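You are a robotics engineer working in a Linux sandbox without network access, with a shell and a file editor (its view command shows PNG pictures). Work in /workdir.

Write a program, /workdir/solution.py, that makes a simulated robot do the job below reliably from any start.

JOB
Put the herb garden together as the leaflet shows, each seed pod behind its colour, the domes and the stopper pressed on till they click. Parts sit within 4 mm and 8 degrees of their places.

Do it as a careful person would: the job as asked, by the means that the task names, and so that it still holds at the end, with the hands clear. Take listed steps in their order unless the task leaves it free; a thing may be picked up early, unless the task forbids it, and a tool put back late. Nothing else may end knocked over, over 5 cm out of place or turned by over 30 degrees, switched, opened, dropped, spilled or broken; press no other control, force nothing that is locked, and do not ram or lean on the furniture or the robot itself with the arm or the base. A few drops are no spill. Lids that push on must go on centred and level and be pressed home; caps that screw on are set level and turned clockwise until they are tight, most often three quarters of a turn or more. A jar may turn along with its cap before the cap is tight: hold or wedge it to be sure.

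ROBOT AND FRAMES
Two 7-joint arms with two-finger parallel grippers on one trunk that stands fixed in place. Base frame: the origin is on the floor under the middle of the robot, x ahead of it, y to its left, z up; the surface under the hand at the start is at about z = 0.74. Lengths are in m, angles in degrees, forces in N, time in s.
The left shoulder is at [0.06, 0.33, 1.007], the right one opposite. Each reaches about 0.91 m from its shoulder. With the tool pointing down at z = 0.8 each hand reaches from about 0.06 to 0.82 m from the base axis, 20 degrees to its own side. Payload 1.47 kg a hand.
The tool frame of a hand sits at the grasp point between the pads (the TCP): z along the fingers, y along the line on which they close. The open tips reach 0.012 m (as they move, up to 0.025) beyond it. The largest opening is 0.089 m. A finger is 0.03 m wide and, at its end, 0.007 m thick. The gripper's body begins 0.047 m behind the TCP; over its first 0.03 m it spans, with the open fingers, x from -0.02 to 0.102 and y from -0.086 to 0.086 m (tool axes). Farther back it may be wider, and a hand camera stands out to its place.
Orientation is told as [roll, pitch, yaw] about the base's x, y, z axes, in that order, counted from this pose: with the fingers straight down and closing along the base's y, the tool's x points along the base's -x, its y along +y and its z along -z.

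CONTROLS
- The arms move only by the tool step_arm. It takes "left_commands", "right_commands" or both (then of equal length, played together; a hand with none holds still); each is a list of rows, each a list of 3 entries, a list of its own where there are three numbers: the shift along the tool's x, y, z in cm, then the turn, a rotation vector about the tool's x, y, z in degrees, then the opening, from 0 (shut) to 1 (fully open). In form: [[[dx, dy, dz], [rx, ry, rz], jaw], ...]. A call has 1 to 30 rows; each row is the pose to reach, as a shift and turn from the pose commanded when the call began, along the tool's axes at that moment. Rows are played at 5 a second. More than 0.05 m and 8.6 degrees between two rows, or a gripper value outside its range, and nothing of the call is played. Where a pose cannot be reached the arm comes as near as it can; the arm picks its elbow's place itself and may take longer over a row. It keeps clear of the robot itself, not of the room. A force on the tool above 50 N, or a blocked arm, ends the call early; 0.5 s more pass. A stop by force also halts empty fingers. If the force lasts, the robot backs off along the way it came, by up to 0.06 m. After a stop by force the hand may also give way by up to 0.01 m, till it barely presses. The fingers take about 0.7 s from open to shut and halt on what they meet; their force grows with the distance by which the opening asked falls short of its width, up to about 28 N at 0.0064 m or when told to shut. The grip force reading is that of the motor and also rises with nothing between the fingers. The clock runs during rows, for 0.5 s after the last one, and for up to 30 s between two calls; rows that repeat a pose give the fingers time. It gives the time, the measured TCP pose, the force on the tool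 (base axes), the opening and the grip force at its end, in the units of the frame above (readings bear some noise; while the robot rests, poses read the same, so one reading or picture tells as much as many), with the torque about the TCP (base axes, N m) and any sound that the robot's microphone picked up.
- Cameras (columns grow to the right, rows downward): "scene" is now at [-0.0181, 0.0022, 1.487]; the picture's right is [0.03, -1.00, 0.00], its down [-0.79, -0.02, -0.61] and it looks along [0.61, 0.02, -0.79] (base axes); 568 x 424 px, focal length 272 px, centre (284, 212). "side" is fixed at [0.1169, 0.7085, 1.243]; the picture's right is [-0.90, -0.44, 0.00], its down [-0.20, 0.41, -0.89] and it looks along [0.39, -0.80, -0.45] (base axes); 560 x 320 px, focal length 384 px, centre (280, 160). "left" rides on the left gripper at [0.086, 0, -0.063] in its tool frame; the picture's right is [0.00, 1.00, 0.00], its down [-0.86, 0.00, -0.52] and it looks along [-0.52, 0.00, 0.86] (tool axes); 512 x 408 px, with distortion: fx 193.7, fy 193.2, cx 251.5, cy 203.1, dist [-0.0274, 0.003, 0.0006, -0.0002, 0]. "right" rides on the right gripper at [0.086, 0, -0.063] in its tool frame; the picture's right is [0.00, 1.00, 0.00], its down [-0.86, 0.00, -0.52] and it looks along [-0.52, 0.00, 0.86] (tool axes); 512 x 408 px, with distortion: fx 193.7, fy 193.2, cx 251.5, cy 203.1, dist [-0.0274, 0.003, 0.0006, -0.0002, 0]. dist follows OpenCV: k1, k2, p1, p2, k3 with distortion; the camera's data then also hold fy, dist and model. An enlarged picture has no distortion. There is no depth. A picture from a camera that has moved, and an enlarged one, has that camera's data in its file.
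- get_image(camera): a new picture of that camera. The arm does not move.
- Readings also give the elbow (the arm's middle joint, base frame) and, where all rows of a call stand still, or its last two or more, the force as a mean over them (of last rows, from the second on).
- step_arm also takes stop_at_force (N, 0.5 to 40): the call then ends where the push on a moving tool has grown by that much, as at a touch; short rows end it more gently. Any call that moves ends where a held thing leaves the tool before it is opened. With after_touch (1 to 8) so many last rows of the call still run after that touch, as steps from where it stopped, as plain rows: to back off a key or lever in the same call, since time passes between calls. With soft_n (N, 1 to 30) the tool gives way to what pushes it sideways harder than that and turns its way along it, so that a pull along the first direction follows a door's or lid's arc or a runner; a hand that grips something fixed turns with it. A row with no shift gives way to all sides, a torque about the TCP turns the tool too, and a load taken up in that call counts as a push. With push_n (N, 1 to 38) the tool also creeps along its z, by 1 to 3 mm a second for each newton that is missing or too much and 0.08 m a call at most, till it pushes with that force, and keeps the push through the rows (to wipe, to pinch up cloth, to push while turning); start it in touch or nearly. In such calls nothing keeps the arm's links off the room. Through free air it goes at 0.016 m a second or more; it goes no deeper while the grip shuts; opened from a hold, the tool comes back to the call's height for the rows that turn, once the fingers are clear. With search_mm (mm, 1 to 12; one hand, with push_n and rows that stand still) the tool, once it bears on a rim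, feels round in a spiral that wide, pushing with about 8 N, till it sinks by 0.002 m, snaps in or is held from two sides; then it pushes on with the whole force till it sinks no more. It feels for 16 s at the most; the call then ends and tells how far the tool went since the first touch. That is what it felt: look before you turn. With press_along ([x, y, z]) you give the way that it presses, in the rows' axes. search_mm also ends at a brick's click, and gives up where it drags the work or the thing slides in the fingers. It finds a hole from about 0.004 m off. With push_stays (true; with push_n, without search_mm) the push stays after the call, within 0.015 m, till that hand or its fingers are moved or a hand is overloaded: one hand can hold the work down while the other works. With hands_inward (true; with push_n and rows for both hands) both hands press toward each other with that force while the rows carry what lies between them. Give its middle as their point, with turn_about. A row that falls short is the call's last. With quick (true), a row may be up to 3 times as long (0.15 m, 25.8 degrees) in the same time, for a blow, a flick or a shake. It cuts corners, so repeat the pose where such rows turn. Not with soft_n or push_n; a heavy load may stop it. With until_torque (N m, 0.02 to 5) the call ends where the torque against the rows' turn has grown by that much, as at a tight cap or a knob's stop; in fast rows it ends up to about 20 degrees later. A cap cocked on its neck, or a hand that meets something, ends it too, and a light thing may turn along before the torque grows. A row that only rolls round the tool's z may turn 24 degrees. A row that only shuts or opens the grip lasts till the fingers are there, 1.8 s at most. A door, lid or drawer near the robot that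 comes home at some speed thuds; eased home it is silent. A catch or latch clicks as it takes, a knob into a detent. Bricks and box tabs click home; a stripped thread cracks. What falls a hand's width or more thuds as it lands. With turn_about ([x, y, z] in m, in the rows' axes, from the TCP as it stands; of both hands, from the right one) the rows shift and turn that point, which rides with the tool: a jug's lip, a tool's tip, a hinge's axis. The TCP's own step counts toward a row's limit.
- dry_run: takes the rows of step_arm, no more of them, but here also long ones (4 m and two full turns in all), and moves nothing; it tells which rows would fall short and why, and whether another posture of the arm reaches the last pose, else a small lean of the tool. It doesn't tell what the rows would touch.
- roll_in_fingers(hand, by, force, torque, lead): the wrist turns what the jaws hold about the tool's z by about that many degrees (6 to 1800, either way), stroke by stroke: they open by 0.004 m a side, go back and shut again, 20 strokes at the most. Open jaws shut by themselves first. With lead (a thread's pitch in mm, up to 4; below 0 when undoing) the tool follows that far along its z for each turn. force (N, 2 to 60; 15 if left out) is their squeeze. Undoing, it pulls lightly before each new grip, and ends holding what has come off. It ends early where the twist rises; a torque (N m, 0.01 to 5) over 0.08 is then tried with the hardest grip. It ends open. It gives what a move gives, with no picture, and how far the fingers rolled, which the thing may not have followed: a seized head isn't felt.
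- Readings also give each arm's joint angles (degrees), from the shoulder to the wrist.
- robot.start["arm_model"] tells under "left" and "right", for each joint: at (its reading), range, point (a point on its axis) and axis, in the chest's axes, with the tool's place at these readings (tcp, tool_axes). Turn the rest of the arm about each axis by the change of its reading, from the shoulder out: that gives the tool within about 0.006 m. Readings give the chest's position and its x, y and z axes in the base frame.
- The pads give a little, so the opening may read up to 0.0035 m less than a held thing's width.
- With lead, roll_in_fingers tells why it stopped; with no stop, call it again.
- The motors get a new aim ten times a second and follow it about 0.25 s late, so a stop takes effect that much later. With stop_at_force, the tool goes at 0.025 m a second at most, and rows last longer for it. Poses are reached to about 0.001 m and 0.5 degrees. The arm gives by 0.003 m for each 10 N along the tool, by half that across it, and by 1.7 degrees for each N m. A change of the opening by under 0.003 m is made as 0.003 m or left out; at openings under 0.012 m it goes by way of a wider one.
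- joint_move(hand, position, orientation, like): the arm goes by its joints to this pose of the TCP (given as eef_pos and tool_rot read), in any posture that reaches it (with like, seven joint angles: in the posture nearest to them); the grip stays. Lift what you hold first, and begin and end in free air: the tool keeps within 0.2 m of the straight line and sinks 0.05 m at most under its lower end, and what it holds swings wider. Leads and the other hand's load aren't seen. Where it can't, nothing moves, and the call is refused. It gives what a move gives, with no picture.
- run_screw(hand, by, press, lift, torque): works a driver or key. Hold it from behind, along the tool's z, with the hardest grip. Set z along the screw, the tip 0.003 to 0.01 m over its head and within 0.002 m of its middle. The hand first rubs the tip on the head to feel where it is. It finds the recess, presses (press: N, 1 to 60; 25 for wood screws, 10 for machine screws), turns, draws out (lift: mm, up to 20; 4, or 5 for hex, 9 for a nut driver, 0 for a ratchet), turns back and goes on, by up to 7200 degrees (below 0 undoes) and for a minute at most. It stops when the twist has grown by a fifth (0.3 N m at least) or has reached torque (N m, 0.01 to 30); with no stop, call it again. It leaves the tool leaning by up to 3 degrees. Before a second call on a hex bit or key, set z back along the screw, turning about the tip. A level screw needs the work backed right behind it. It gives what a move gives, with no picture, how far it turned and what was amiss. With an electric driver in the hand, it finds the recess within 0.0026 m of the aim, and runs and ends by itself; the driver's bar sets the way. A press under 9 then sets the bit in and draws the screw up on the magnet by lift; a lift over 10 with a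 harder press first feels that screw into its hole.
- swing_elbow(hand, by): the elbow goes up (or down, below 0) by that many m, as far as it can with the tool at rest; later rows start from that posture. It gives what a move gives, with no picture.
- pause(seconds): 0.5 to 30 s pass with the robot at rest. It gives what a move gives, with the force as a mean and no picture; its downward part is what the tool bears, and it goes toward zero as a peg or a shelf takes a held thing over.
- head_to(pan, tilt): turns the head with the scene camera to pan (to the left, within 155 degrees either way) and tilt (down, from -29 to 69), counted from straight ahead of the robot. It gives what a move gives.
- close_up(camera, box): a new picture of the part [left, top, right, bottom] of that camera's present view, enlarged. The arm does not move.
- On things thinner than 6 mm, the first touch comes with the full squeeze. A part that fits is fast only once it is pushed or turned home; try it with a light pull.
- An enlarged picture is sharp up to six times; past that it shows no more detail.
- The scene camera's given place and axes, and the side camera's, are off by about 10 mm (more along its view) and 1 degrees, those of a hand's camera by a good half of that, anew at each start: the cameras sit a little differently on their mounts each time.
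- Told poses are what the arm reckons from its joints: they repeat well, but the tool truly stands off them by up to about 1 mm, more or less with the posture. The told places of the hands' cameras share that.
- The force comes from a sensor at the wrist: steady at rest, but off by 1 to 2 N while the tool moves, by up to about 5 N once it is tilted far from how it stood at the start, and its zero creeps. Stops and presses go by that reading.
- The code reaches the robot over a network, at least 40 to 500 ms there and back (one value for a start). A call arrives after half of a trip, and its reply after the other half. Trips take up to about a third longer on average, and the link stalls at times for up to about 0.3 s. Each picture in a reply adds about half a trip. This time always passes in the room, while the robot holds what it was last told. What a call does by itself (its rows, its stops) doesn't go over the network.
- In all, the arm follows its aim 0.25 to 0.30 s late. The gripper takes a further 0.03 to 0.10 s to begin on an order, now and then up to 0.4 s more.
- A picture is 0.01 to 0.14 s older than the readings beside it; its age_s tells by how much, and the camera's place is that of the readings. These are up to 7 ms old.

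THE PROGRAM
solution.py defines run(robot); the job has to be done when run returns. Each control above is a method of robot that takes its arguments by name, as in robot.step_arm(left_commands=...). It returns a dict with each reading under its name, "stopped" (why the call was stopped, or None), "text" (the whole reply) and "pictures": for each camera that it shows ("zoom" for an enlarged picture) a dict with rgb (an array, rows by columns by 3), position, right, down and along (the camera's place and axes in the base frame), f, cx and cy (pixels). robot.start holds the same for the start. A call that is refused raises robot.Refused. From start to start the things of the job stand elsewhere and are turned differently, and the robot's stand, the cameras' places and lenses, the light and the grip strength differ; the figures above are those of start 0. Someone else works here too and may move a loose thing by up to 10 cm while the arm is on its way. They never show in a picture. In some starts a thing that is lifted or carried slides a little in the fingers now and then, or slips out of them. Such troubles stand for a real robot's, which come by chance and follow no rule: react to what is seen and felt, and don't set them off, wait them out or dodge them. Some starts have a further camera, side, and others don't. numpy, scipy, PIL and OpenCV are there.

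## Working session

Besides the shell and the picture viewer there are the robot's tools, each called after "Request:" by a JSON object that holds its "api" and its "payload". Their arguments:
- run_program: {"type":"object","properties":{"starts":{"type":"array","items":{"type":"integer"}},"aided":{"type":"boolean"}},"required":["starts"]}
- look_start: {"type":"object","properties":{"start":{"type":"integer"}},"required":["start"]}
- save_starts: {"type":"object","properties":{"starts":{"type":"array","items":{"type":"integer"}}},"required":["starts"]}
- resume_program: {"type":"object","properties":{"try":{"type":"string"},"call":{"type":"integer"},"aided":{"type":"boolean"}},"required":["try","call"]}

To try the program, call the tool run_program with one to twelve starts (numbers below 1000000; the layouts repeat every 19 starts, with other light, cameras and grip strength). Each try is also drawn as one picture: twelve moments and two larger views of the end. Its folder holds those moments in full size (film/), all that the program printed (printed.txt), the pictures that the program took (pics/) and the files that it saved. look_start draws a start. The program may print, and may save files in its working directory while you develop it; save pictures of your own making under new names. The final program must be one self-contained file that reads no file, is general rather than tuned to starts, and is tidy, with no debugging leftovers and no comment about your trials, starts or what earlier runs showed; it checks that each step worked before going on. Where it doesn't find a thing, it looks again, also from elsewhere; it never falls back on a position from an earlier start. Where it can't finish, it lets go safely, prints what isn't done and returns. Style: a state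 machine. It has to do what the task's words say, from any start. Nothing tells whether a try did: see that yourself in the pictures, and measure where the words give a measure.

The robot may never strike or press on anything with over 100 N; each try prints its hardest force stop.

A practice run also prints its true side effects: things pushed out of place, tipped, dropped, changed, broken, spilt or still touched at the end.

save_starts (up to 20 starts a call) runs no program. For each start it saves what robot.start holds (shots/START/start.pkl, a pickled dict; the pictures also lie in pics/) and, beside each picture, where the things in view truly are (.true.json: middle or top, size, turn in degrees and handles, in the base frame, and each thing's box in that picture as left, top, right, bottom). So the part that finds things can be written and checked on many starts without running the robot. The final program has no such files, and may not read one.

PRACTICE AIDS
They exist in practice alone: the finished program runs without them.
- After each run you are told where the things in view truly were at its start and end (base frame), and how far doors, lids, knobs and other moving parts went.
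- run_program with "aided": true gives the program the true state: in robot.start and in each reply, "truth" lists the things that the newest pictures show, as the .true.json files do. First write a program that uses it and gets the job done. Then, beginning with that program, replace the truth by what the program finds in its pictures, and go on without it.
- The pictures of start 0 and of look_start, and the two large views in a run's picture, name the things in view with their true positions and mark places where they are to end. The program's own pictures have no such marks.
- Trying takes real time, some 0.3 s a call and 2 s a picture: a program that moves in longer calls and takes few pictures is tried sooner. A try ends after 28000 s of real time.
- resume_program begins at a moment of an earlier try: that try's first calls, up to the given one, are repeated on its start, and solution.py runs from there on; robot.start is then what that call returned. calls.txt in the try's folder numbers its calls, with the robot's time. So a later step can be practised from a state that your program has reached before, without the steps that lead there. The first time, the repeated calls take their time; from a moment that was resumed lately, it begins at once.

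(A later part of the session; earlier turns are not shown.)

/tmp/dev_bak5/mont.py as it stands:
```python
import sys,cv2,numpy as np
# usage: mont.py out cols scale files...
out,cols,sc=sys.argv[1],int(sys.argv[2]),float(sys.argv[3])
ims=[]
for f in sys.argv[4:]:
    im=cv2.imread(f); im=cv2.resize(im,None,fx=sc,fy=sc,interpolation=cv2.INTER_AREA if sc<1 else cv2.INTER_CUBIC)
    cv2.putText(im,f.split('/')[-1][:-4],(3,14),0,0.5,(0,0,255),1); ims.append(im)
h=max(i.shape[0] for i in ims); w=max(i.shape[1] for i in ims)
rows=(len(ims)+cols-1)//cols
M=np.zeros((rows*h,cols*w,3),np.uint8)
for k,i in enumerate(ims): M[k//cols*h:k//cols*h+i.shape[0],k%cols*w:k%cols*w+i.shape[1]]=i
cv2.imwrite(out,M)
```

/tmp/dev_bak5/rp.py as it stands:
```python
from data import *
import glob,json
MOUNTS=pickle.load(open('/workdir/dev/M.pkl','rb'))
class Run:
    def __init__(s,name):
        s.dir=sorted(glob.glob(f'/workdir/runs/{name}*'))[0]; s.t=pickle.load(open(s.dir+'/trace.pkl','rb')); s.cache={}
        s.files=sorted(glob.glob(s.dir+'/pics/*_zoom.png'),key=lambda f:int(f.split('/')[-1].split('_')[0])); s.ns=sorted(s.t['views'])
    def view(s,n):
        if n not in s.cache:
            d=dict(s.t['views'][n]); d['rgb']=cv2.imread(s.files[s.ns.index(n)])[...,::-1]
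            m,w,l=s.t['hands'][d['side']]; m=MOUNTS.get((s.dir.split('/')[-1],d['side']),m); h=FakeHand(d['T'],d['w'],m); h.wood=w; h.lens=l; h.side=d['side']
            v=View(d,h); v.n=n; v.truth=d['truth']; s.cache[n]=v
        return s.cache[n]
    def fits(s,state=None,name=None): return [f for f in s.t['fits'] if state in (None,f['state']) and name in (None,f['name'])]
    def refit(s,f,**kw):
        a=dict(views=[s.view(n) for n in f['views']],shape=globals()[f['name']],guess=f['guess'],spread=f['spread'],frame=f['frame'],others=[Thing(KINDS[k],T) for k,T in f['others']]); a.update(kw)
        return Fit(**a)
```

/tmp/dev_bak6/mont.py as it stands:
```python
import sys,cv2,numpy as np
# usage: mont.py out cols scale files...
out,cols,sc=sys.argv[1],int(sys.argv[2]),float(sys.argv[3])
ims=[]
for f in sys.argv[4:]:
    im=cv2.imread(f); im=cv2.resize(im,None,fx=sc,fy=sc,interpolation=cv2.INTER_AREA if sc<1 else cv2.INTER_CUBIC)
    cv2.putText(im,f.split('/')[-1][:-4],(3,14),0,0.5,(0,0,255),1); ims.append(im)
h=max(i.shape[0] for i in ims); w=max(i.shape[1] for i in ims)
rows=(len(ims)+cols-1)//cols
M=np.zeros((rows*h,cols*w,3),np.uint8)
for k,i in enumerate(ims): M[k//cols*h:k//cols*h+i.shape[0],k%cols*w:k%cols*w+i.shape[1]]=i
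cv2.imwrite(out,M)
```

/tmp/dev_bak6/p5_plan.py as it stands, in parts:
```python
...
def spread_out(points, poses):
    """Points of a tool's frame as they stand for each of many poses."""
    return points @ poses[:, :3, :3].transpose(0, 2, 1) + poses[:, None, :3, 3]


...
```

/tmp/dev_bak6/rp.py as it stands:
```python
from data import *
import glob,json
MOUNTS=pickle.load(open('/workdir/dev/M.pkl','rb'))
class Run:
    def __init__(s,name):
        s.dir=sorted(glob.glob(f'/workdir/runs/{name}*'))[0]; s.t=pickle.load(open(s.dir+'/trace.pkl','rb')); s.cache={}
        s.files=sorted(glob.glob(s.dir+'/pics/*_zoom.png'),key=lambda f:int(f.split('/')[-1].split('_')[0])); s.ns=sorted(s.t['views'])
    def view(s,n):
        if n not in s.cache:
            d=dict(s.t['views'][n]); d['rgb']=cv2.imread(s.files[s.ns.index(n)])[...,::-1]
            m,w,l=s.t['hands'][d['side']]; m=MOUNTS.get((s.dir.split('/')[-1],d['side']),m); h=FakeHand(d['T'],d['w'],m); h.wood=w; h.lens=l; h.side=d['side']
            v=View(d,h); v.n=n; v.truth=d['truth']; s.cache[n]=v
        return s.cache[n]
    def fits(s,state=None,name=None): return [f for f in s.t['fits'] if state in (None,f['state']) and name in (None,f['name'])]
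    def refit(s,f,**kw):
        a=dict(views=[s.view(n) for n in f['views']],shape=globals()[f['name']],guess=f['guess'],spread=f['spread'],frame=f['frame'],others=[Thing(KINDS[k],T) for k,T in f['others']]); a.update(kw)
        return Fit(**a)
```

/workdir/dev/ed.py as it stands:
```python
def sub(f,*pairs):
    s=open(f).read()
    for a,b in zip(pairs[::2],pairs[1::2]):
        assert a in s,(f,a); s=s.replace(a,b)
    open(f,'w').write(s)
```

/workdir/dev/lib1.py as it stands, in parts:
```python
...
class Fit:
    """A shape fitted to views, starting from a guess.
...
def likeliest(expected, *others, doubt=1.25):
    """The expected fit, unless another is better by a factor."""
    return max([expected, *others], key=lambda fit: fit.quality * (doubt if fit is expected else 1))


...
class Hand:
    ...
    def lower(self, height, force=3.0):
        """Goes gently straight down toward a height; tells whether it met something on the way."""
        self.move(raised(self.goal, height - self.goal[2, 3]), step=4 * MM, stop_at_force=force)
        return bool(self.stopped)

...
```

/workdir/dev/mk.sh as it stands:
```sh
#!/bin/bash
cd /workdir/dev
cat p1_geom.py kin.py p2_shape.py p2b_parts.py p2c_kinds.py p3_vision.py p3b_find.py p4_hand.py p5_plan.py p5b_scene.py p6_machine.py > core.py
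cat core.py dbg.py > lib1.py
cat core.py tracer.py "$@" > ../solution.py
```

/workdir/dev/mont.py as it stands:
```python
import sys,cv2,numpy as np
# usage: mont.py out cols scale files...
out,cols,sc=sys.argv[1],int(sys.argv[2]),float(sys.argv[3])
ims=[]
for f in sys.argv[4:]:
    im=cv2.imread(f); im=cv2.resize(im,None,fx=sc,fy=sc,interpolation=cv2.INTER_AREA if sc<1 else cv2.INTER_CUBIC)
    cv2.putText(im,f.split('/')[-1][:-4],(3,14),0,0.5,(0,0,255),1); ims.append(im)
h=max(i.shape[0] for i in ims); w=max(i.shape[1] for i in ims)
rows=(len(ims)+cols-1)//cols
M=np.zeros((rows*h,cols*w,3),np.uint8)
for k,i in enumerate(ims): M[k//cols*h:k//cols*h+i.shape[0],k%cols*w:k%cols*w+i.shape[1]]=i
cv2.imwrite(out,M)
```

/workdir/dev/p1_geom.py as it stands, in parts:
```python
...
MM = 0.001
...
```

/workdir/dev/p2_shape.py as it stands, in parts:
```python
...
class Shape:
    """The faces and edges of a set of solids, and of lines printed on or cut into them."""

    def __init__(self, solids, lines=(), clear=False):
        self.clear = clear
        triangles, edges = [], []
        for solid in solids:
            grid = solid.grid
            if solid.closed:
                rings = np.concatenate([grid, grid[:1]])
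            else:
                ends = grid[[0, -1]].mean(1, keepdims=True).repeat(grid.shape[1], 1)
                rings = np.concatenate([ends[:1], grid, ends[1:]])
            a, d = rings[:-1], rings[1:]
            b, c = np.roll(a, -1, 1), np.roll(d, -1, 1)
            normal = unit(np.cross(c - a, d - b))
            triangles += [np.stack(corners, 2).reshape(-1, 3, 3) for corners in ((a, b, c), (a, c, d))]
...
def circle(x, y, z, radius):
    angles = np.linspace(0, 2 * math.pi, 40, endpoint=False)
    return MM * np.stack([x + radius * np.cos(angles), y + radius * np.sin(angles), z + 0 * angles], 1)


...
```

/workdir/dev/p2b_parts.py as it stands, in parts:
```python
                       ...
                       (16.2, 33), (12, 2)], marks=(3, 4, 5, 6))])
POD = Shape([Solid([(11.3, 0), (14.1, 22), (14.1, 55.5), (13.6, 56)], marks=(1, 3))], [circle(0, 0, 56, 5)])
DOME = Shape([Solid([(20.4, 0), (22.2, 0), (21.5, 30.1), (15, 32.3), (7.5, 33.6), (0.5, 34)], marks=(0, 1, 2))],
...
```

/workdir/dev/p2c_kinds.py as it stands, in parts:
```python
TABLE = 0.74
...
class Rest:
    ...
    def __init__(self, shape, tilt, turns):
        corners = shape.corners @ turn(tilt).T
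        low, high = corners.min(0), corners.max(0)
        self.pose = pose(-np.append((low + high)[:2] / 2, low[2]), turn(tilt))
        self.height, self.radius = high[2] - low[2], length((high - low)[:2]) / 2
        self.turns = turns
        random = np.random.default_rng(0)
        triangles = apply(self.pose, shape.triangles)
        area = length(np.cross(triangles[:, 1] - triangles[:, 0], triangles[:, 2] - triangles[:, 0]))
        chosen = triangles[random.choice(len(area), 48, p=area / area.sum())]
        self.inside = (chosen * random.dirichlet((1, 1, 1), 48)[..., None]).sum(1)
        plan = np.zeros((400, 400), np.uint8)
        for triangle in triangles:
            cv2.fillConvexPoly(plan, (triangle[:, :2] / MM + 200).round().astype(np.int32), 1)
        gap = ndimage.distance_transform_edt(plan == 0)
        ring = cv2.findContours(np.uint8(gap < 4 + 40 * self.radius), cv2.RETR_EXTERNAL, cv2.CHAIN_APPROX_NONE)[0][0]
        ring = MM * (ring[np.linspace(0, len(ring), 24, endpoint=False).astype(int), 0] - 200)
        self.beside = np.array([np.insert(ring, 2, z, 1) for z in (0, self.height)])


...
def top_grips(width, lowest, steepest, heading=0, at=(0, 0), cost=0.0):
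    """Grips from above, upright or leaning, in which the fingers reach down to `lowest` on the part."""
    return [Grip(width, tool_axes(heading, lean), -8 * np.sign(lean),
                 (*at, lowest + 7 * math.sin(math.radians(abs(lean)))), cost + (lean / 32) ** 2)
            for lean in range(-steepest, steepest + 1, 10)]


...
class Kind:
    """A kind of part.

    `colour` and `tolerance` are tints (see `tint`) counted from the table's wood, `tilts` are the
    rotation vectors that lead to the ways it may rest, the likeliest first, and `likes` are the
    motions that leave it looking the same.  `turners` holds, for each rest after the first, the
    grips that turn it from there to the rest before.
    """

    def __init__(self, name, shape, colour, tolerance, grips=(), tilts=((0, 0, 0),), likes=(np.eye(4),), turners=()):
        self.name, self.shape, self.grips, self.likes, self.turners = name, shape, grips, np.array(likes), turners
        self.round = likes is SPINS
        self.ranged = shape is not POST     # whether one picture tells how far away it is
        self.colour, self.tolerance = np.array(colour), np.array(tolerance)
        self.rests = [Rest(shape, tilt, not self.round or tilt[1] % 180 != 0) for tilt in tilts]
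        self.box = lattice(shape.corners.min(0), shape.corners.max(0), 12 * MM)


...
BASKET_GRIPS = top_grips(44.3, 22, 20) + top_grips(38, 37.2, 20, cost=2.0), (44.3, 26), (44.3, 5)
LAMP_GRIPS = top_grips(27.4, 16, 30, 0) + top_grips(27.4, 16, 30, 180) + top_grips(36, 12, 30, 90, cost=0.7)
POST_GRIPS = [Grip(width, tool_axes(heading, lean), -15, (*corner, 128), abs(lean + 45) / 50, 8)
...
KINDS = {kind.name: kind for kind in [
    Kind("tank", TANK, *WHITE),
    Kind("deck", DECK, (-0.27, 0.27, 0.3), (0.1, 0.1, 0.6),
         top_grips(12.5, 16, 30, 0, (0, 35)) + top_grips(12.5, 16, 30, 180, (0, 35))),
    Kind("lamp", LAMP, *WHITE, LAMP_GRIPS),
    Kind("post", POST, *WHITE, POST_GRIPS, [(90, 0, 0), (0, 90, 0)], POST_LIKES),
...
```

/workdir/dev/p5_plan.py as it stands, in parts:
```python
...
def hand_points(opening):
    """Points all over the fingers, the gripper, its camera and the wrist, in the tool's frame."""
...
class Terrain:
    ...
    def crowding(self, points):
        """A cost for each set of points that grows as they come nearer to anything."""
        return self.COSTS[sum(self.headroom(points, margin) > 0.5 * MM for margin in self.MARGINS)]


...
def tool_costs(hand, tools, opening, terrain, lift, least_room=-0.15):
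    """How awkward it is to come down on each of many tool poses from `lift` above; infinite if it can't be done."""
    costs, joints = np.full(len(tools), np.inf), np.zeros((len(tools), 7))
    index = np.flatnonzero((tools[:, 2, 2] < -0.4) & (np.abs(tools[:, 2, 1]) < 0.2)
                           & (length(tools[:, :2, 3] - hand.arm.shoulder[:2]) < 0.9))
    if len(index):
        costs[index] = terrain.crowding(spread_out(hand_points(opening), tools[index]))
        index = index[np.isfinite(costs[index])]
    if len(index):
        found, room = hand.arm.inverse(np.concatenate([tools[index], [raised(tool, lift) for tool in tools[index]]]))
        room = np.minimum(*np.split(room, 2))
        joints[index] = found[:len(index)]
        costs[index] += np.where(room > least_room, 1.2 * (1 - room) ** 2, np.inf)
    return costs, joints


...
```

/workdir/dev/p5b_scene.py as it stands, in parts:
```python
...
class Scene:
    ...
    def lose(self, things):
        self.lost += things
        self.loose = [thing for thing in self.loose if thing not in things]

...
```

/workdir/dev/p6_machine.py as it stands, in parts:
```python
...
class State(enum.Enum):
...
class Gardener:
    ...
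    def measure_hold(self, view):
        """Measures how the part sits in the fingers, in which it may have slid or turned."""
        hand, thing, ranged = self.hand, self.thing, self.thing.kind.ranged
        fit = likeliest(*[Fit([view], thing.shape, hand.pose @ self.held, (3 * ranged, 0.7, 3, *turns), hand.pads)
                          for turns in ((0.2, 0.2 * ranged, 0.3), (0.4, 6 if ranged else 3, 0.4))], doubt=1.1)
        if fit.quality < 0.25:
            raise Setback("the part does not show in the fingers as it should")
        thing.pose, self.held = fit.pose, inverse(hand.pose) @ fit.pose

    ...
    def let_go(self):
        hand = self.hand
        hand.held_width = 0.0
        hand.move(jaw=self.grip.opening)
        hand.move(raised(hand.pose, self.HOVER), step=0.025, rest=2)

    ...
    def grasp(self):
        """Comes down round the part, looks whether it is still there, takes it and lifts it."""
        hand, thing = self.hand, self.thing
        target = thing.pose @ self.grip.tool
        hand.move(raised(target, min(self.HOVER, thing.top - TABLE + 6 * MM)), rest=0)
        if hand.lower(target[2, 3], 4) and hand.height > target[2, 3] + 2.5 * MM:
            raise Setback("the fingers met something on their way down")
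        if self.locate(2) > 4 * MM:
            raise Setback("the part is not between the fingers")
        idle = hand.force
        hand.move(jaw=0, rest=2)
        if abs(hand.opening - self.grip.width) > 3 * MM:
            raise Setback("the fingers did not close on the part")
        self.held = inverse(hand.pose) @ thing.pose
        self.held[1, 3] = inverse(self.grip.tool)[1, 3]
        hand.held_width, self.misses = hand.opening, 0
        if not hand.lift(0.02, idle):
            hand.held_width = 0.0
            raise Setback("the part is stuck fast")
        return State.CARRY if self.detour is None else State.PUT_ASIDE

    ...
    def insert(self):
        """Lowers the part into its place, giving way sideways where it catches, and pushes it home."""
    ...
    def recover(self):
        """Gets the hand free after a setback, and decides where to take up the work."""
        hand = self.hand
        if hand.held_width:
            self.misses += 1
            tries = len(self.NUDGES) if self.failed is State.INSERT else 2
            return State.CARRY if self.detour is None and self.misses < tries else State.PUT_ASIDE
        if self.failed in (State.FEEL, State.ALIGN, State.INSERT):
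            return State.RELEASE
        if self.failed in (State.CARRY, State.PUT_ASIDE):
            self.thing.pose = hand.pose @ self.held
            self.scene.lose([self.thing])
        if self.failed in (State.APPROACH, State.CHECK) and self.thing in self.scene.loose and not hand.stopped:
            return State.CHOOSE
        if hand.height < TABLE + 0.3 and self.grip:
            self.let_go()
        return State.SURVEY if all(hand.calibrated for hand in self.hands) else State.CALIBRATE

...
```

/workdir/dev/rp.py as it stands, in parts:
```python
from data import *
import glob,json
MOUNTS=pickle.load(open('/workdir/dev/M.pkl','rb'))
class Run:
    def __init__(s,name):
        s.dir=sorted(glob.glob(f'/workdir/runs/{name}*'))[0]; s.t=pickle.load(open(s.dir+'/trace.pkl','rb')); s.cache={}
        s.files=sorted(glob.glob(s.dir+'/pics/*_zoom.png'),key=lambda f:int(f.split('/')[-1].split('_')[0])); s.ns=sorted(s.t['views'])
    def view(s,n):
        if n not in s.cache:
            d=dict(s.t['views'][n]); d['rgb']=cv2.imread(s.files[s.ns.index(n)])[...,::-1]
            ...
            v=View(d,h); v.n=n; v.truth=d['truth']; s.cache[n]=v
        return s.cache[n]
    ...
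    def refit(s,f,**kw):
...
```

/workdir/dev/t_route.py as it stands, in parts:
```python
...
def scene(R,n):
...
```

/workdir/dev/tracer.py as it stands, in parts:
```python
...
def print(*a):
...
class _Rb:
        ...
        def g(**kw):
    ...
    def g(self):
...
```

```bash
cd /workdir/dev; cp -r /workdir/dev /tmp/dev_bak7; cat ed.py; cat > /tmp/ed1.py <<'EOF'
import sys; sys.path.insert(0,'/workdir/dev')
from ed import sub
sub('p6_machine.py','''        hand, thing, ranged = self.hand, self.thing, self.thing.kind.ranged
        fit = likeliest(*[Fit([view], thing.shape, hand.pose @ self.held, (3 * ranged, 0.7, 3, *turns), hand.pads)
                          for turns in ((0.2, 0.2 * ranged, 0.3), (0.4, 6 if ranged else 3, 0.4))], doubt=1.1)
''','''        hand, thing = self.hand, self.thing
        fits = {doubt: Fit([view], thing.shape, hand.pose @ self.held, spread, hand.pads)
                for doubt, spread in thing.kind.slips.items()}
        fit = fits[max(fits, key=lambda doubt: fits[doubt].quality / doubt)]
''')
sub('p2c_kinds.py','''    motions that leave it looking the same.  `turners` holds, for each rest after the first, the
    grips that turn it from there to the rest before.
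    """
''','''    motions that leave it looking the same.  `turners` holds, for each rest after the first, the
    grips that turn it from there to the rest before.  `slips` are the ways it may move in the fingers
    (spreads, see `Fit`), each under the factor by which it must fit a picture better than a mere slide.
    """
''')
sub('p2c_kinds.py','''        self.colour, self.tolerance = np.array(colour), np.array(tolerance)
''','''        self.slips = {1.0: (3, 0.7, 3, 0.2, 0.2, 0.3), 1.1: (3, 0.7, 3, 0.4, 3, 0.4)}
        if not self.ranged:
            self.slips = {1.0: (0, 0.7, 3, 0.2, 0, 0.3), 1.5: (0, 1.5, 4, 4, 6, 2)}
        elif not self.round:
            self.slips[1.3] = (3, 1.5, 4, 6, 6, 3)
        self.colour, self.tolerance = np.array(colour), np.array(tolerance)
''')
sub('p2c_kinds.py','''top_grips(27.4, 16, 30, 0) + top_grips(27.4, 16, 30, 180) + top_grips(36, 12, 30, 90, cost=0.7)''',
 '''top_grips(27.4, 14.8, 20, 0) + top_grips(27.4, 14.8, 20, 180) + top_grips(36, 7, 30, 90, cost=0.3)''')
sub('p5_plan.py','''(np.abs(tools[:, 2, 1]) < 0.2)''','''(np.abs(tools[:, 2, 1]) < 0.4)''')
sub('p5_plan.py','''terrain.crowding(spread_out(hand_points(opening), tools[index]))''','''terrain.crowding(spread_out(hand_points(opening), tools[index])) + 8 * tools[index, 2, 1] ** 2''')
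EOF
python /tmp/ed1.py; ./mk.sh; cat > e25.py <<'EOF'
from rp import *
np.set_printoptions(precision=1,suppress=True,linewidth=200)
import time
for name,nm in (('034_start5','LAMP'),('029_start27','LAMP'),('029_start20','LAMP'),('034_start3','LAMP'),('034_start3','DECK'),('029_start20','DECK'),('029_start36','DECK'),('034_start3','POST'),('034_start4','POST'),('034_start5','POST')):
    R=Run(name); seen=set(); print(name,nm)
    for f in R.fits(None,nm):
        if f['state'] not in('align','feel') or f['n'] in seen or f['frame'] is None or f['others']: continue
        seen.add(f['n'])
        if len(seen)>4: break
        out=[]
        for doubt,spread in KINDS[nm.lower()].slips.items():
            t=time.process_time(); g=R.refit(f,spread=spread); out.append('q%.2f(%.2f) %s %.1fs'%(g.quality,g.quality/doubt,g.change,time.process_time()-t))
        tr=[x for x in R.t['views'][f['n']]['truth'] if nm.lower() in x['name'] and (nm!='LAMP' or 'post' not in x['name'])]
        print(' ',f['n'],*out,'tilt',tr[0]['tilt'] if tr else None)
EOF
python e25.py
```

```text
def sub(f,*pairs):
    s=open(f).read()
    for a,b in zip(pairs[::2],pairs[1::2]):
        assert a in s,(f,a); s=s.replace(a,b)
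    open(f,'w').write(s)
034_start5 LAMP
  647 q0.18(0.18) [-3.1 -0.4 -3.7 -0.1  0.  -0. ] 0.1s q0.21(0.19) [-0.4  0.1 -4.2 -0.2 -0.6  0.3] 0.1s q0.70(0.54) [ -0.1  -0.4  -3.8 -12.4  -1.    1.4] 0.1s tilt 13
  650 q0.21(0.21) [-1.5  0.4 -4.5 -0.   0.1 -0. ] 0.1s q0.26(0.24) [-2.4 -0.2 -2.5 -0.4 -3.   0.1] 0.1s q0.70(0.54) [ -0.2  -0.4  -3.9 -12.4  -1.    1.4] 0.1s tilt 13
  653 q0.40(0.40) [ 1.6 -0.4 -0.2 -0.   0.   0.2] 0.1s q0.43(0.39) [ 0.6  0.  -1.8 -0.1 -4.4 -0.5] 0.1s q0.71(0.54) [  0.2   0.1   1.4 -12.2   0.7   0.4] 0.1s tilt 12
  655 q0.46(0.46) [ 2.5 -0.1 -0.7 -0.  -0.1  0.1] 0.1s q0.43(0.39) [ 2.2 -0.1 -0.8  0.  -2.1  0.1] 0.1s q0.72(0.56) [  2.1   0.    2.8 -11.3   4.5   1.6] 0.1s tilt 13
029_start27 LAMP
  400 q0.40(0.40) [ 8.3  1.  -6.6 -0.   0.   0.1] 0.1s q0.41(0.37) [ 4.5  0.4 -7.1 -0.2 -8.1 -0.4] 0.1s q0.55(0.42) [ 5.8 -1.2 -9.3  1.5 -6.5 -1.7] 0.1s tilt 5
  403 q0.51(0.51) [-2.6 -0.6 -6.6 -0.1  0.  -0.2] 0.1s q0.57(0.52) [-2.4 -0.4 -6.2 -0.   4.4 -0.1] 0.1s q0.76(0.59) [-5.9 -1.6 -9.7  0.3 -2.5 -0. ] 0.1s tilt 5
  405 q0.56(0.56) [ 0.3 -0.  -0.1 -0.  -0.  -0.2] 0.1s q0.76(0.69) [-3.3 -1.1 -3.5 -0.2 -6.   0. ] 0.1s q0.64(0.49) [-0.2 -1.8 -0.6  2.4 -0.6 -1.6] 0.1s tilt 10
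  407 q0.80(0.80) [ 0.   0.   0.  -0.  -0.1  0. ] 0.1s q0.80(0.73) [ 0.   0.1  0.  -0.1 -0.1  0.1] 0.1s q0.80(0.61) [-0.   0.1  0.  -0.3 -0.2  0.2] 0.1s tilt 4
029_start20 LAMP
  403 q0.68(0.68) [-0.6  0.9  0.7  0.2  0.2  0. ] 0.1s q0.73(0.66) [-0.5  0.8  0.5  0.2  0.7  0.5] 0.1s q0.74(0.57) [-0.5  0.7  0.5  0.2  0.8  0.6] 0.1s tilt 0
  406 q0.71(0.71) [-0.8 -0.4 -0.5 -0.   0.1 -0.4] 0.1s q0.76(0.69) [-0.7 -0.7 -1.2  0.1  2.   0.3] 0.1s q0.76(0.59) [-0.7 -0.7 -1.2  0.1  2.2  0.3] 0.1s tilt 0
034_start3 LAMP
  574 q0.75(0.75) [ 0.2  1.6  0.4 -0.1  0.1  0.3] 0.1s q0.77(0.70) [ 0.4  1.6  0.5 -0.1  0.4  0.5] 0.1s q0.73(0.56) [ 1.3  0.8  1.  -0.   0.7  1. ] 0.1s tilt 0
  577 q0.76(0.76) [ 0.6 -1.2  0.6  0.3  0.1 -0.4] 0.1s q0.83(0.75) [ 0.2 -1.3 -0.4  0.3  1.7 -0.4] 0.1s q0.84(0.65) [ 0.1 -1.3 -0.4  0.6  1.2 -0.4] 0.1s tilt 0
  579 q0.80(0.80) [-0.2 -0.1 -0.1  0.3  0.1 -0.1] 0.1s q0.84(0.77) [-0.4 -0.1 -0.8  0.3  1.4  0. ] 0.1s q0.85(0.65) [-0.4 -0.1 -0.9  0.4  1.3  0. ] 0.1s tilt 0
034_start3 DECK
  108 q0.70(0.70) [-0.2  0.8  0.2  0.  -0.1  0. ] 0.1s q0.70(0.64) [-0.3  0.8  0.2 -0.  -0.1  0. ] 0.1s q0.71(0.54) [-0.2  1.1 -0.2 -0.4 -0.2  0. ] 0.1s tilt 0
  111 q0.74(0.74) [-0.2  0.  -0.2 -0.  -0.1 -0.1] 0.1s q0.74(0.67) [-0.2  0.1 -0.3 -0.1 -0.1 -0.1] 0.1s q0.74(0.57) [-0.2  0.2 -0.4 -0.2 -0.1 -0.1] 0.1s tilt 0
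  113 q0.74(0.74) [ 0.3 -0.  -0.3 -0.1 -0.1 -0. ] 0.1s q0.73(0.66) [ 0.2  0.  -0.5 -0.2 -0.1 -0. ] 0.1s q0.74(0.57) [ 0.2  0.  -0.6 -0.3 -0.1  0. ] 0.1s tilt 0
029_start20 DECK
  103 q0.73(0.73) [-0.5 -0.5  0.2 -0.1 -0.1 -0.1] 0.1s q0.73(0.66) [-0.5 -0.5  0.1 -0.2 -0.1 -0.1] 0.1s q0.73(0.56) [-0.5 -0.5  0.1 -0.3 -0.1 -0.1] 0.1s tilt 0
  106 q0.69(0.69) [ 0.1  0.1 -0.6 -0.1  0.1 -0. ] 0.1s q0.69(0.63) [ 0.1  0.2 -0.6 -0.1  0.1 -0. ] 0.1s q0.69(0.53) [ 0.1  0.3 -0.7 -0.3  0.1 -0.1] 0.1s tilt 0
  108 q0.70(0.70) [ 0.1 -0.   0.  -0.1  0.  -0. ] 0.1s q0.70(0.63) [ 0.1  0.1 -0.1 -0.2  0.  -0.1] 0.1s q0.70(0.54) [ 0.1  0.1 -0.1 -0.2  0.  -0.1] 0.1s tilt 0
029_start36 DECK
  132 q0.73(0.73) [ 0.2 -0.3  0.3 -0.1 -0.1 -0.1] 0.1s q0.73(0.66) [ 0.2 -0.2  0.3 -0.1 -0.1 -0.1] 0.1s q0.74(0.57) [ 0.2 -0.2  0.3 -0.1 -0.1 -0.1] 0.1s tilt 0
  135 q0.70(0.70) [ 0.1  0.2  0.1 -0.   0.  -0.1] 0.1s q0.69(0.63) [ 0.1  0.2  0.1 -0.   0.  -0.1] 0.1s q0.69(0.53) [ 0.2  0.3  0.  -0.1  0.1 -0.1] 0.1s tilt 0
  137 q0.68(0.68) [-0.3 -0.3  0.2 -0.   0.  -0.1] 0.1s q0.68(0.62) [-0.2 -0.2  0.1 -0.1  0.1 -0.1] 0.1s q0.69(0.53) [-0.2 -0.2  0.1 -0.2  0.1 -0.1] 0.1s tilt 0
034_start3 POST
  505 q0.63(0.63) [ 0.   0.4  3.2  0.1  0.  -0. ] 0.1s q0.71(0.47) [ 0.   0.5  5.7  0.1 -1.4 -0.3] 0.1s tilt 0
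  510 q0.61(0.61) [-0.  -0.3 -1.6 -0.   0.  -0. ] 0.1s q0.75(0.50) [ 0.   0.1  3.5 -0.1 -2.7 -0.2] 0.1s tilt 1
  513 q0.86(0.86) [ 0.   0.2  1.  -0.1  0.  -0. ] 0.1s q0.88(0.58) [ 0.   0.5  1.2 -0.3 -0.1  0. ] 0.1s tilt 2
  522 q0.70(0.70) [ 0.   0.1 -0.2  0.1  0.  -0. ] 0.1s q0.71(0.47) [ 0.   0.   0.5  0.2 -0.4 -0.4] 0.1s tilt 1
034_start4 POST
  613 q0.58(0.58) [0.  0.8 2.6 0.  0.  0. ] 0.1s q0.61(0.41) [ 0.   2.2  4.  -1.  -0.6  0.4] 0.1s tilt 0
  618 q0.62(0.62) [ 0.  -0.2  0.2 -0.   0.  -0. ] 0.1s q0.62(0.41) [ 0.   1.3 -3.2 -1.6  1.5  0.2] 0.1s tilt 1
  621 q0.86(0.86) [ 0.  -0.7  0.1 -0.4  0.   0. ] 0.1s q0.89(0.59) [ 0.  -0.2  0.3 -0.6 -0.1  0.4] 0.1s tilt 2
  623 q0.89(0.89) [ 0.   0.2  0.  -0.1  0.   0. ] 0.1s q0.92(0.61) [ 0.   0.4  0.9 -0.2 -0.4  0.1] 0.1s tilt 2
034_start5 POST
  614 q0.51(0.51) [ 0.   0.   8.  -0.1  0.   0. ] 0.1s q0.81(0.54) [ 0.  -0.7  0.2  0.5  3.7  0.1] 0.1s tilt 3
  619 q0.81(0.81) [ 0.  -0.4 -0.5  0.1  0.   0. ] 0.1s q0.82(0.55) [ 0.  -0.5 -0.   0.2 -0.2 -0.1] 0.1s tilt 1
  622 q0.75(0.75) [-0.  -0.1 -0.2 -0.1  0.   0. ] 0.1s q0.89(0.59) [ 0.   0.   3.2 -0.  -1.5  0.2] 0.1s tilt 1
  624 q0.90(0.90) [ 0.  -0.2 -0.3 -0.   0.   0. ] 0.1s q0.90(0.60) [ 0.  -0.2  0.3 -0.  -0.2  0.1] 0.1s tilt 0
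```

```bash
cd /workdir/runs/034_start2; cat /workdir/dev/drops.py /workdir/dev/x_inject.py; awk '$1>=255 && $1<=330 || /^\[2[5-9]|^\[3[0-2]|chive/' log.txt | grep -v "survey " | cut -c1-200 | head -70
```

```text
# ======== injected drops (development only) ========
_D = dict(plan={}, rng=np.random.default_rng(int(time.time()) % 100000))
_swing = Hand.swing
def _drop(hand, way):
    v = hand.pose[:3, :3].T @ way
    rows = [[(100 * v * k).tolist(), [0, 0, 0], 0.0 if k < 2 else min(1, (hand.opening + 0.02) / FULL_OPENING)] for k in (1, 2, 3, 3.5)]
    w, hand.held_width = hand.held_width, 0
    hand.read(hand.robot.step_arm(**{hand.side + '_commands': rows}))
    hand.held_width = w
    print(f'DROPPED {_T["g"].seat.name} at {hand.pose[:3, 3].round(3)}')
    hand.move(jaw=0, rest=2)
    raise Setback('the part slipped out of the fingers (injected)')
def _swing2(self, target, joints, splits=3):
    g = _T['g']; key = g.seat and g.seat.name
    if self.held_width and _T['state'] == 'carry' and _D['plan'].get(key):
        share = _D['plan'][key].pop(0)
        a, b = self.joints, joints
        at = lambda s: self.arm.forward((a + (b - a) * s)[None])[0][0]
        way = unit(at(share + 0.01)[:3, 3] - at(share)[:3, 3]) * (1, 1, 0) * 0.025
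        _swing(self, shifted(at(share), -2.5 * way), a + (b - a) * share)
        _drop(self, way)
    return _swing(self, target, joints, splits)
Hand.swing = _swing2
_stray = find_stray
def find_stray(views, kind, near, known):
    _T.setdefault('strays', []).append(dict(views=[v.n for v in views], kind=kind.name, near=near, known=[(t.kind.name, t.pose) for t in known]))
    pickle.dump(_T['strays'], open('strays.pkl', 'wb'))
    r = _stray(views, kind, near, known)
    print('    stray', kind.name, len(views), [((t.middle * 1000).round(), round(angle_between(t.pose[:3, 2], UP))) for t in r], 'truth', [(n, (c * 1000).round(), tl) for n, c, y, tl, f in _truth(_T['truth']) if kind.name in n and (tl > 5 or f[0] > 0.75)])
    return r
_run_plain = run
def run(robot):
    rng = np.random.default_rng(int(abs(robot.start['left_eef_pos'][0] * 1e4 + robot.start['right_eef_pos'][1] * 1e5)) + SEED)
    for group in GROUPS:
        _D['plan'][group[rng.integers(len(group))]] = [rng.uniform(*SHARES)]
    print('plan', _D['plan'])
    _run_plain(robot)
SEED = 1; SHARES = (0.1, 0.97)
GROUPS = [['filter', 'basil basket', 'chive basket', 'thyme basket'], ['basil pod', 'chive pod', 'thyme pod'], ['basil dome', 'chive dome', 'thyme dome', 'stopper'], ]
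plan {'basil basket': [0.2402781640007504], 'chive pod': [0.8029843375394237], 'thyme dome': [0.2857692285008937]}
    stock tank[531 106 775]t0 deck[512 333 760]t0 lamp[ 562 -247  762]t0 post[ 531 -338  752]t90 filter[634 458 770]t0 basket[483 469 766]t0 basket[559 463 766]t0 basket[407 474 766]t0 basil[ 410 -255
    stock tank[532 100 775]t0 lamp[ 562 -247  762]t0 post[ 531 -338  752]t90 basket[483 469 766]t0 basket[559 463 766]t0 basket[407 474 766]t0 basil[ 410 -255  773]t0 chive[ 410 -130  773]t0 thyme[ 41
    stock tank[532 100 775]t0 lamp[ 562 -247  762]t0 post[ 531 -338  752]t90 basket[483 469 766]t0 basket[407 474 766]t0 basil[ 410 -255  773]t0 chive[ 410 -130  773]t0 thyme[ 410 -192  774]t0 stopper
  == chive basket left at [406.73 474.34 765.89] heading 120 lean 0
  == chive pod left at [ 410.   -130.11  773.48] heading -105 lean 0
    255 grasp    lift True dF[0.1 0.2 0.1]
DROPPED chive pod at [0.53 0.09 0.94]
chive pod: the part slipped out of the fingers
[259 464s cpu73] recover
[261 468s cpu73] survey
    stock tank[533  99 775]t0 lamp[ 562 -247  762]t0 post[ 531 -338  752]t90 thyme[ 410 -192  774]t0 stopper[ 479 -284  755]t0 dome[ 577 -128  761]t0 dome[ 654 -129  761]t0 dome[ 499 -139  761]t0 chiv
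[275 488s cpu79] choose
  == chive pod right at [498.49 -48.42 772.23] heading 60 lean 10
    278 approach POD     q0.23 n232 d[ 5.83  3.98 -0.43  0.    0.    0.  ]
    278 approach POD     q0.27 n230 d[ 4.05  4.27 -1.67  2.97  4.23  0.  ]
    278 approach POD     q0.24 n155 d[ 3.3  -3.76 -0.62  0.   -0.   -0.  ]
chive pod: the part is not where it was
[278 498s cpu80] recover
[280 502s cpu80] survey
    stock tank[533  99 775]t0 lamp[ 562 -247  762]t0 post[ 531 -338  752]t90 thyme[ 410 -192  774]t0 stopper[ 479 -284  755]t0 dome[ 577 -128  761]t0 dome[ 654 -129  761]t0 dome[ 499 -139  761]t0 chiv
[306 537s cpu91] choose
  == chive pod left at [498.46 -47.68 771.7 ] heading -105 lean 0
    309 approach POD     q0.22 n234 d[ 0.97 -8.72 -0.12  0.    0.    0.  ]
    309 approach POD     q0.22 n226 d[ 1.18 -4.21 -4.87  3.07  0.58  0.  ]
    309 approach POD     q0.31 n157 d[ 1.04 -5.3  -0.47 -0.    0.    0.  ]
chive pod: the part rests another way than it seemed
[309 552s cpu92] recover
[309 552s cpu92] choose
  == chive pod left at [499.51 -52.98 771.23] heading -30 lean 55
    312 approach POD     q0.45 n144 d[-1.11 -4.59  0.25  0.    0.    0.  ]
    312 approach POD     q0.46 n146 d[-1.02 -5.03  0.37  1.46  0.25  0.  ]
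    312 approach POD     q0.36 n182 d[-1.06 -5.02  0.18  0.    0.   -0.  ]
    314 grasp    lower True -> 17.3 F[-0.6 -1.1  0.7]
chive pod: the fingers met something on their way down
[314 563s cpu94] recover
[316 566s cpu94] survey
```

```bash
cd /workdir/runs/034_start2; awk '/^\[316 /{f=1} f' log.txt | grep -v "survey " | cut -c1-260 | head -40; cd /workdir/dev; python - <<'EOF'
from rp import *
R=Run('034_start2')
for n in (278,309,312):
    print(n,[x for x in R.t['views'][n]['truth'] if 'chive' in x['name']])
EOF
python mont.py /tmp/m.jpg 3 0.8 ../runs/034_start2/f278_approach.jpg ../runs/034_start2/f309_approach.jpg ../runs/034_start2/f312_approach.jpg
```

```text
[316 566s cpu94] survey
278 [{'name': 'chive seed pod', 'centre': [0.499, -0.055, 0.754], 'size': [0.028, 0.028, 0.056], 'yaw': -164.0, 'tilt': 85, 'foot_top_z': [0.735, 0.773]}]
309 [{'name': 'chive seed pod', 'centre': [0.499, -0.055, 0.754], 'size': [0.028, 0.028, 0.056], 'yaw': -164.0, 'tilt': 85, 'foot_top_z': [0.735, 0.773]}]
312 [{'name': 'chive seed pod', 'centre': [0.499, -0.055, 0.754], 'size': [0.028, 0.028, 0.056], 'yaw': -164.0, 'tilt': 85, 'foot_top_z': [0.735, 0.773]}]
```

View /tmp/m.jpg

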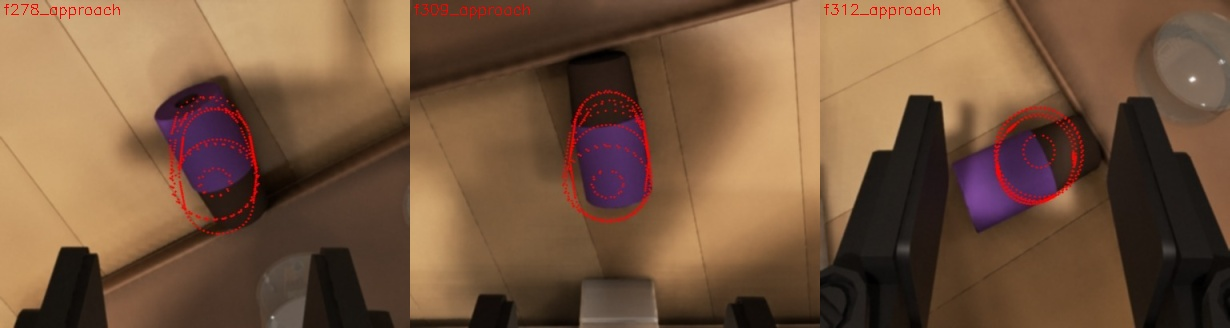

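```bash
cd /workdir/dev; cat x_gather.py t_stray.py resume.py; ls ../runs/*/strays.pkl; python t_stray.py 033_start32 2>&1 | tail -20
```

```text
def run(robot):
    g = resumed(robot, '029_start32', 199)
    sc = g.scene; sc.herbs = HERBS
    sc.lost = [Thing(KINDS['basket'], pose((0.52, -0.04, 0.9)))]
    def once(g, state):
        _T['state'] = state.name.lower(); getattr(g, state.name.lower())()
    once(g, State.SEARCH)
    # drop other parts on and around the garden
    tank = sc.built['tank'].pose
    for name, at in (('basil', (95, -25)), ('stopper', (-105, 20)), ('dome', (-40, 30)), ('thyme', (60, 25)), ('post', (-20, -40)), ('lamp', (0, -90))):
        try:
            g.seat = [s for s in sc.seats if s.kind.name == name][0]; kind = g.seat.kind; g.detour = None
            things = [t for t in sc.loose if t.kind is kind]
            _, g.thing, hand, g.grip, g.thing.pose = min([p for t in things for p in g.plans(t, kind.grips, sc.seat_places(g.seat))], key=lambda p: p[0])
            g.use(hand); once(g, State.APPROACH); once(g, State.GRASP)
            g.take_aim(sc.seat_places(g.seat))
            spot = apply(tank, MM * np.array([*at, 135]))
            g.travel(shifted(g.aim, spot - (g.aim @ g.held)[:3, 3]))
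            try: _drop(hand, np.array([0, 0.004, 0]))
            except Setback: pass
            g.let_go(); sc.loose.remove(g.thing); sc.lost = [Thing(kind, pose(spot))]
            once(g, State.SEARCH)
        except Setback as e: print('x', name, e)
    run_from(g, State.DONE)
from rp import *
import lib1
R=Run(sys.argv[1]); S=pickle.load(open(R.dir+'/strays.pkl','rb'))
ims=[]
for i,s in enumerate(S):
    if len(sys.argv)>2 and str(i) not in sys.argv[2:]: continue
    V=[R.view(n) for n in s['views']]; kind=KINDS[s['kind']]; t0=time.time()
    r=find_stray(V,kind,s['near'],[Thing(KINDS[k],T) for k,T in s['known']])
    fits=r
    tr={tuple(t['centre']):t for v in V for t in v.truth if s['kind'] in t['name'] and ('post' in t['name'])==(s['kind']=='post')}
    print(i,s['kind'],len(V),'%.0fs'%(time.time()-t0),[((apply(f.pose,kind.shape.middle)*1000).round().tolist(),round(angle_between(f.pose[:3,2],UP))) for f in fits[:3]],'\n     truth',[(c,t['tilt']) for c,t in tr.items() if length(np.array(c)[:2]-s['near'][:2])<0.25])
    row=[cv2.resize(overlay(v,[(kind.shape,f.pose) for f in fits[:1]],colour=(255,0,255)),None,fx=0.58,fy=0.58,interpolation=cv2.INTER_AREA) for v in V]
    ims+=row+[row[0]*0]*(5-len(row))
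sheet(ims,5,'/tmp/m.png')

# ======== resume harness (development only): call resumed(robot, RUN, CALL) -> Gardener at a CHOOSE moment ========
def resumed(robot, run_name, call):
    tr = pickle.load(open(f'/workdir/runs/{run_name}/trace.pkl', 'rb'))
    rb = _Rb(robot); rb.start = pickle.load(open('/workdir/shots/0/start.pkl', 'rb'))
    g = Gardener(rb); _T['g'] = g; _T['n'] = call - 1
    r = rb.pause(seconds=0.5)
    for h in g.hands:
        h.mount, h.wood, h.lens = tr['hands'][h.side]; h.calibrated = True; h.read(r); h.jaw = min(h.opening, FULL_OPENING)
    s = tr['scenes'][call]; sc = g.scene
    sc.built = {k: Thing(KINDS[a], T) for k, (a, T) in s['built'].items()}; sc.loose = [Thing(KINDS[a], T) for a, T in s['loose']]
    sc.fixtures = np.kron(s['fixtures'], np.ones((4, 4), np.float32)); sc.floors = s['floors']; sc.extent = s['extent']
    g.hand = [h for h in g.hands if h.side == s['hand']][0]
    return g
def run_from(g, state, until=None):
    try:
        while state is not State.DONE:
            if until and until(g, state): return state
            if g.setbacks >= g.PATIENCE: state = State.FINISH
            try: state = getattr(g, state.name.lower())()
            except (Setback, g.robot.Refused) as problem:
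                print(f"{g.seat.name if g.seat else 'start'}: {problem}")
                g.failed, g.setbacks = state, g.setbacks + 1
                state = State.DONE if state is State.FINISH else State.RECOVER
    finally:
        pickle.dump(dict(fits=_T['fits'], scenes=_T['scenes'], views=_T['views'], hands={h.side: (h.mount, h.wood, h.lens) for h in g.hands}), open('trace.pkl', 'wb'))
../runs/033_start32/strays.pkl
0 basket 5 20s [([537.0, -70.0, 803.0], 1)] 
     truth [((0.536, -0.071, 0.804), 0), ((0.475, -0.114, 0.844), 0), ((0.475, -0.114, 0.804), 0)]
1 basil 3 12s [([624.0, -25.0, 842.0], 1)] 
     truth [((0.624, -0.026, 0.842), 0)]
2 stopper 5 0s [] 
     truth []
3 dome 5 14s [([383.0, -195.0, 758.0], 178)] 
     truth [((0.382, -0.195, 0.757), 180), ((0.473, -0.272, 0.761), 0)]
4 thyme 5 18s [([566.0, -2.0, 845.0], 175)] 
     truth [((0.566, -0.003, 0.842), 0)]
5 post 5 25s [([639.0, -100.0, 749.0], 91)] 
     truth [((0.643, -0.096, 0.748), 90)]
6 lamp 5 34s [([601.0, -164.0, 775.0], 9)] 
     truth [((0.6, -0.165, 0.774), 9)]
```

```bash
cd /workdir/dev; cat > /tmp/ed2.py <<'EOF'
import sys; sys.path.insert(0,'/workdir/dev')
from ed import sub
sub('p6_machine.py','''        if self.failed in (State.APPROACH, State.CHECK) and self.thing in self.scene.loose and not hand.stopped:
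            return State.CHOOSE
        if hand.height < TABLE + 0.3 and self.grip:
            self.let_go()
''','''        puzzled = self.failed in (State.APPROACH, State.GRASP) and self.setbacks % 2 == 0
        if puzzled:
            self.scene.lose([self.thing])
        if self.failed in (State.APPROACH, State.CHECK) and self.thing in self.scene.loose and not hand.stopped:
            return State.CHOOSE
        if hand.height < TABLE + 0.3 and self.grip:
            self.let_go()
        if puzzled:
            return State.SEARCH
''')
sub('p5b_scene.py','''        self.lost += things
''','''        self.lost += [thing for thing in things if thing not in self.lost]
''')
sub('p2_shape.py','''    """The faces and edges of a set of solids, and of lines printed on or cut into them."""

    def __init__(self, solids, lines=(), clear=False):
        self.clear = clear
''','''    """The faces and edges of a set of solids, and of lines printed on or cut into them.

    A `clear` shape is seen through; up to the height `dark_foot` it does not have its main colour.
    """

    def __init__(self, solids, lines=(), clear=False, dark_foot=0):
        self.clear, self.dark_foot = clear, dark_foot * MM
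''')
sub('p2b_parts.py','''marks=(1, 3))], [circle(0, 0, 56, 5)])''','''marks=(1, 3))], [circle(0, 0, 56, 5)],
            dark_foot=22)''')
sub('p2c_kinds.py','''        chosen = triangles[random''','''        area *= shape.triangles[..., 2].min(1) >= shape.dark_foot
        chosen = triangles[random''')
EOF
python /tmp/ed2.py; ./mk.sh; cat t_det2.py data.py; python t_stray.py 033_start32 1 4
```

```text
from data import *
class Rb:
    start=pickle.load(open('/workdir/shots/0/start.pkl','rb'))
rng=np.random.default_rng(1)
for n in map(int,sys.argv[1:]):
    S=load(n); V=views(S,'ov')
    for side in ('left','right'):
        vs=[v for v in V if v.hand.side==side]; w=wood_tint(vs)
        for v in vs: v.hand.wood=w
    g=Gardener(Rb); sc=g.scene; sc.fixtures=np.load(f'/tmp/fix{n}.npy'); th=[Thing(KINDS[k],T) for k,T in truth(S)]
    sc.built={'tank':[t for t in th if t.kind.name=='tank'][0]}; sc.loose=[t for t in th if t.kind.name!='tank']
    sc.floors=map_floors(V,th); sc.extent=np.concatenate([apply(t.pose, t.shape.corners[::7])[:, :2] for t in th])
    g.use=lambda h:setattr(g,'hand',h); g.setbacks=1; out=[]
    for s in sc.seats:
        g.seat=s; T=[t for t in sc.loose if t.kind is s.kind][0]; keep=T.pose
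        if s.kind.round and s.name.split()[0] not in ('chive',):
            row=''
            for k in range(6):
                while True:
                    T.pose=flat_pose(*(keep[:3,3]+(*rng.normal(size=2)*.02,0)),rng.uniform(0,360))@T.kind.rests[1].pose
                    if sc.terrain(T).headroom(apply(T.pose,T.shape.corners))>0: break
                plans,spare=g.detours(T,None); ter=sc.terrain(T)
                picks=sum(np.isfinite(tool_costs(h,T.pose@T.kind.likes@gr.tool,gr.opening,ter,.07)[0]).any() for h in g.hands for gr in T.kind.turners[0]) if not plans else 0
                row+='+' if plans else 'p' if picks==0 else 'd'
            out.append(s.name.split()[-1][:4]+':'+row)
        T.pose=sc.built['tank'].pose@s.pose; sc.loose.remove(T); sc.built[s.name]=T
    print(n,*out)
from lib1 import *
import pickle,time,sys
np.set_printoptions(precision=2,suppress=True,linewidth=190)
NS=(1,5,6,8,11,12,13,14,15,16,17,18)
def load(n): return pickle.load(open(f'/workdir/runs/017_start{n}/S.pkl','rb'))
def views(S,pre,hands=None):
    out=[]
    for k,p in S.items():
        if k.startswith(pre):
            h=FakeHand(p['T'],p['w'],np.eye(4)); h.side=p['side']; h.lens=S['lens'][h.side]; v=View(p,h); v.name=k; out.append(v)
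    return out
def truth(S):
    out=[]
    for t in S['truth']:
        n=t['name']; x,y,z=t['centre']; f=t['foot_top_z'][0]; T=flat_pose(x,y,f,t['yaw'])
        if 'tray' in n or 'leaf' in n: continue
        if 'tank' in n: T=T@flat_pose(0,-0.0145,0)
        if 'grow lamp' in n: T=T@flat_pose(0,0.0455,0)
        if 'post' in n: T=flat_pose(x,y,z,t['yaw']+90)@pose((0.095,0,0),np.array([[0,0,-1],[1,0,0],[0,-1,0.]]))
        key={'herb':'tank','filter':'filter','net':'basket','sprouting':'dome','filler':'stopper','lamp':'post'}.get(n.split()[0], n.split()[1] if n.startswith('grow') else n.split()[0])
        out.append((key,T))
    return out
1 basil 3 13s [([624.0, -25.0, 842.0], 1)] 
     truth [((0.624, -0.026, 0.842), 0)]
4 thyme 5 20s [([566.0, -2.0, 842.0], 0)] 
     truth [((0.566, -0.003, 0.842), 0)]
```

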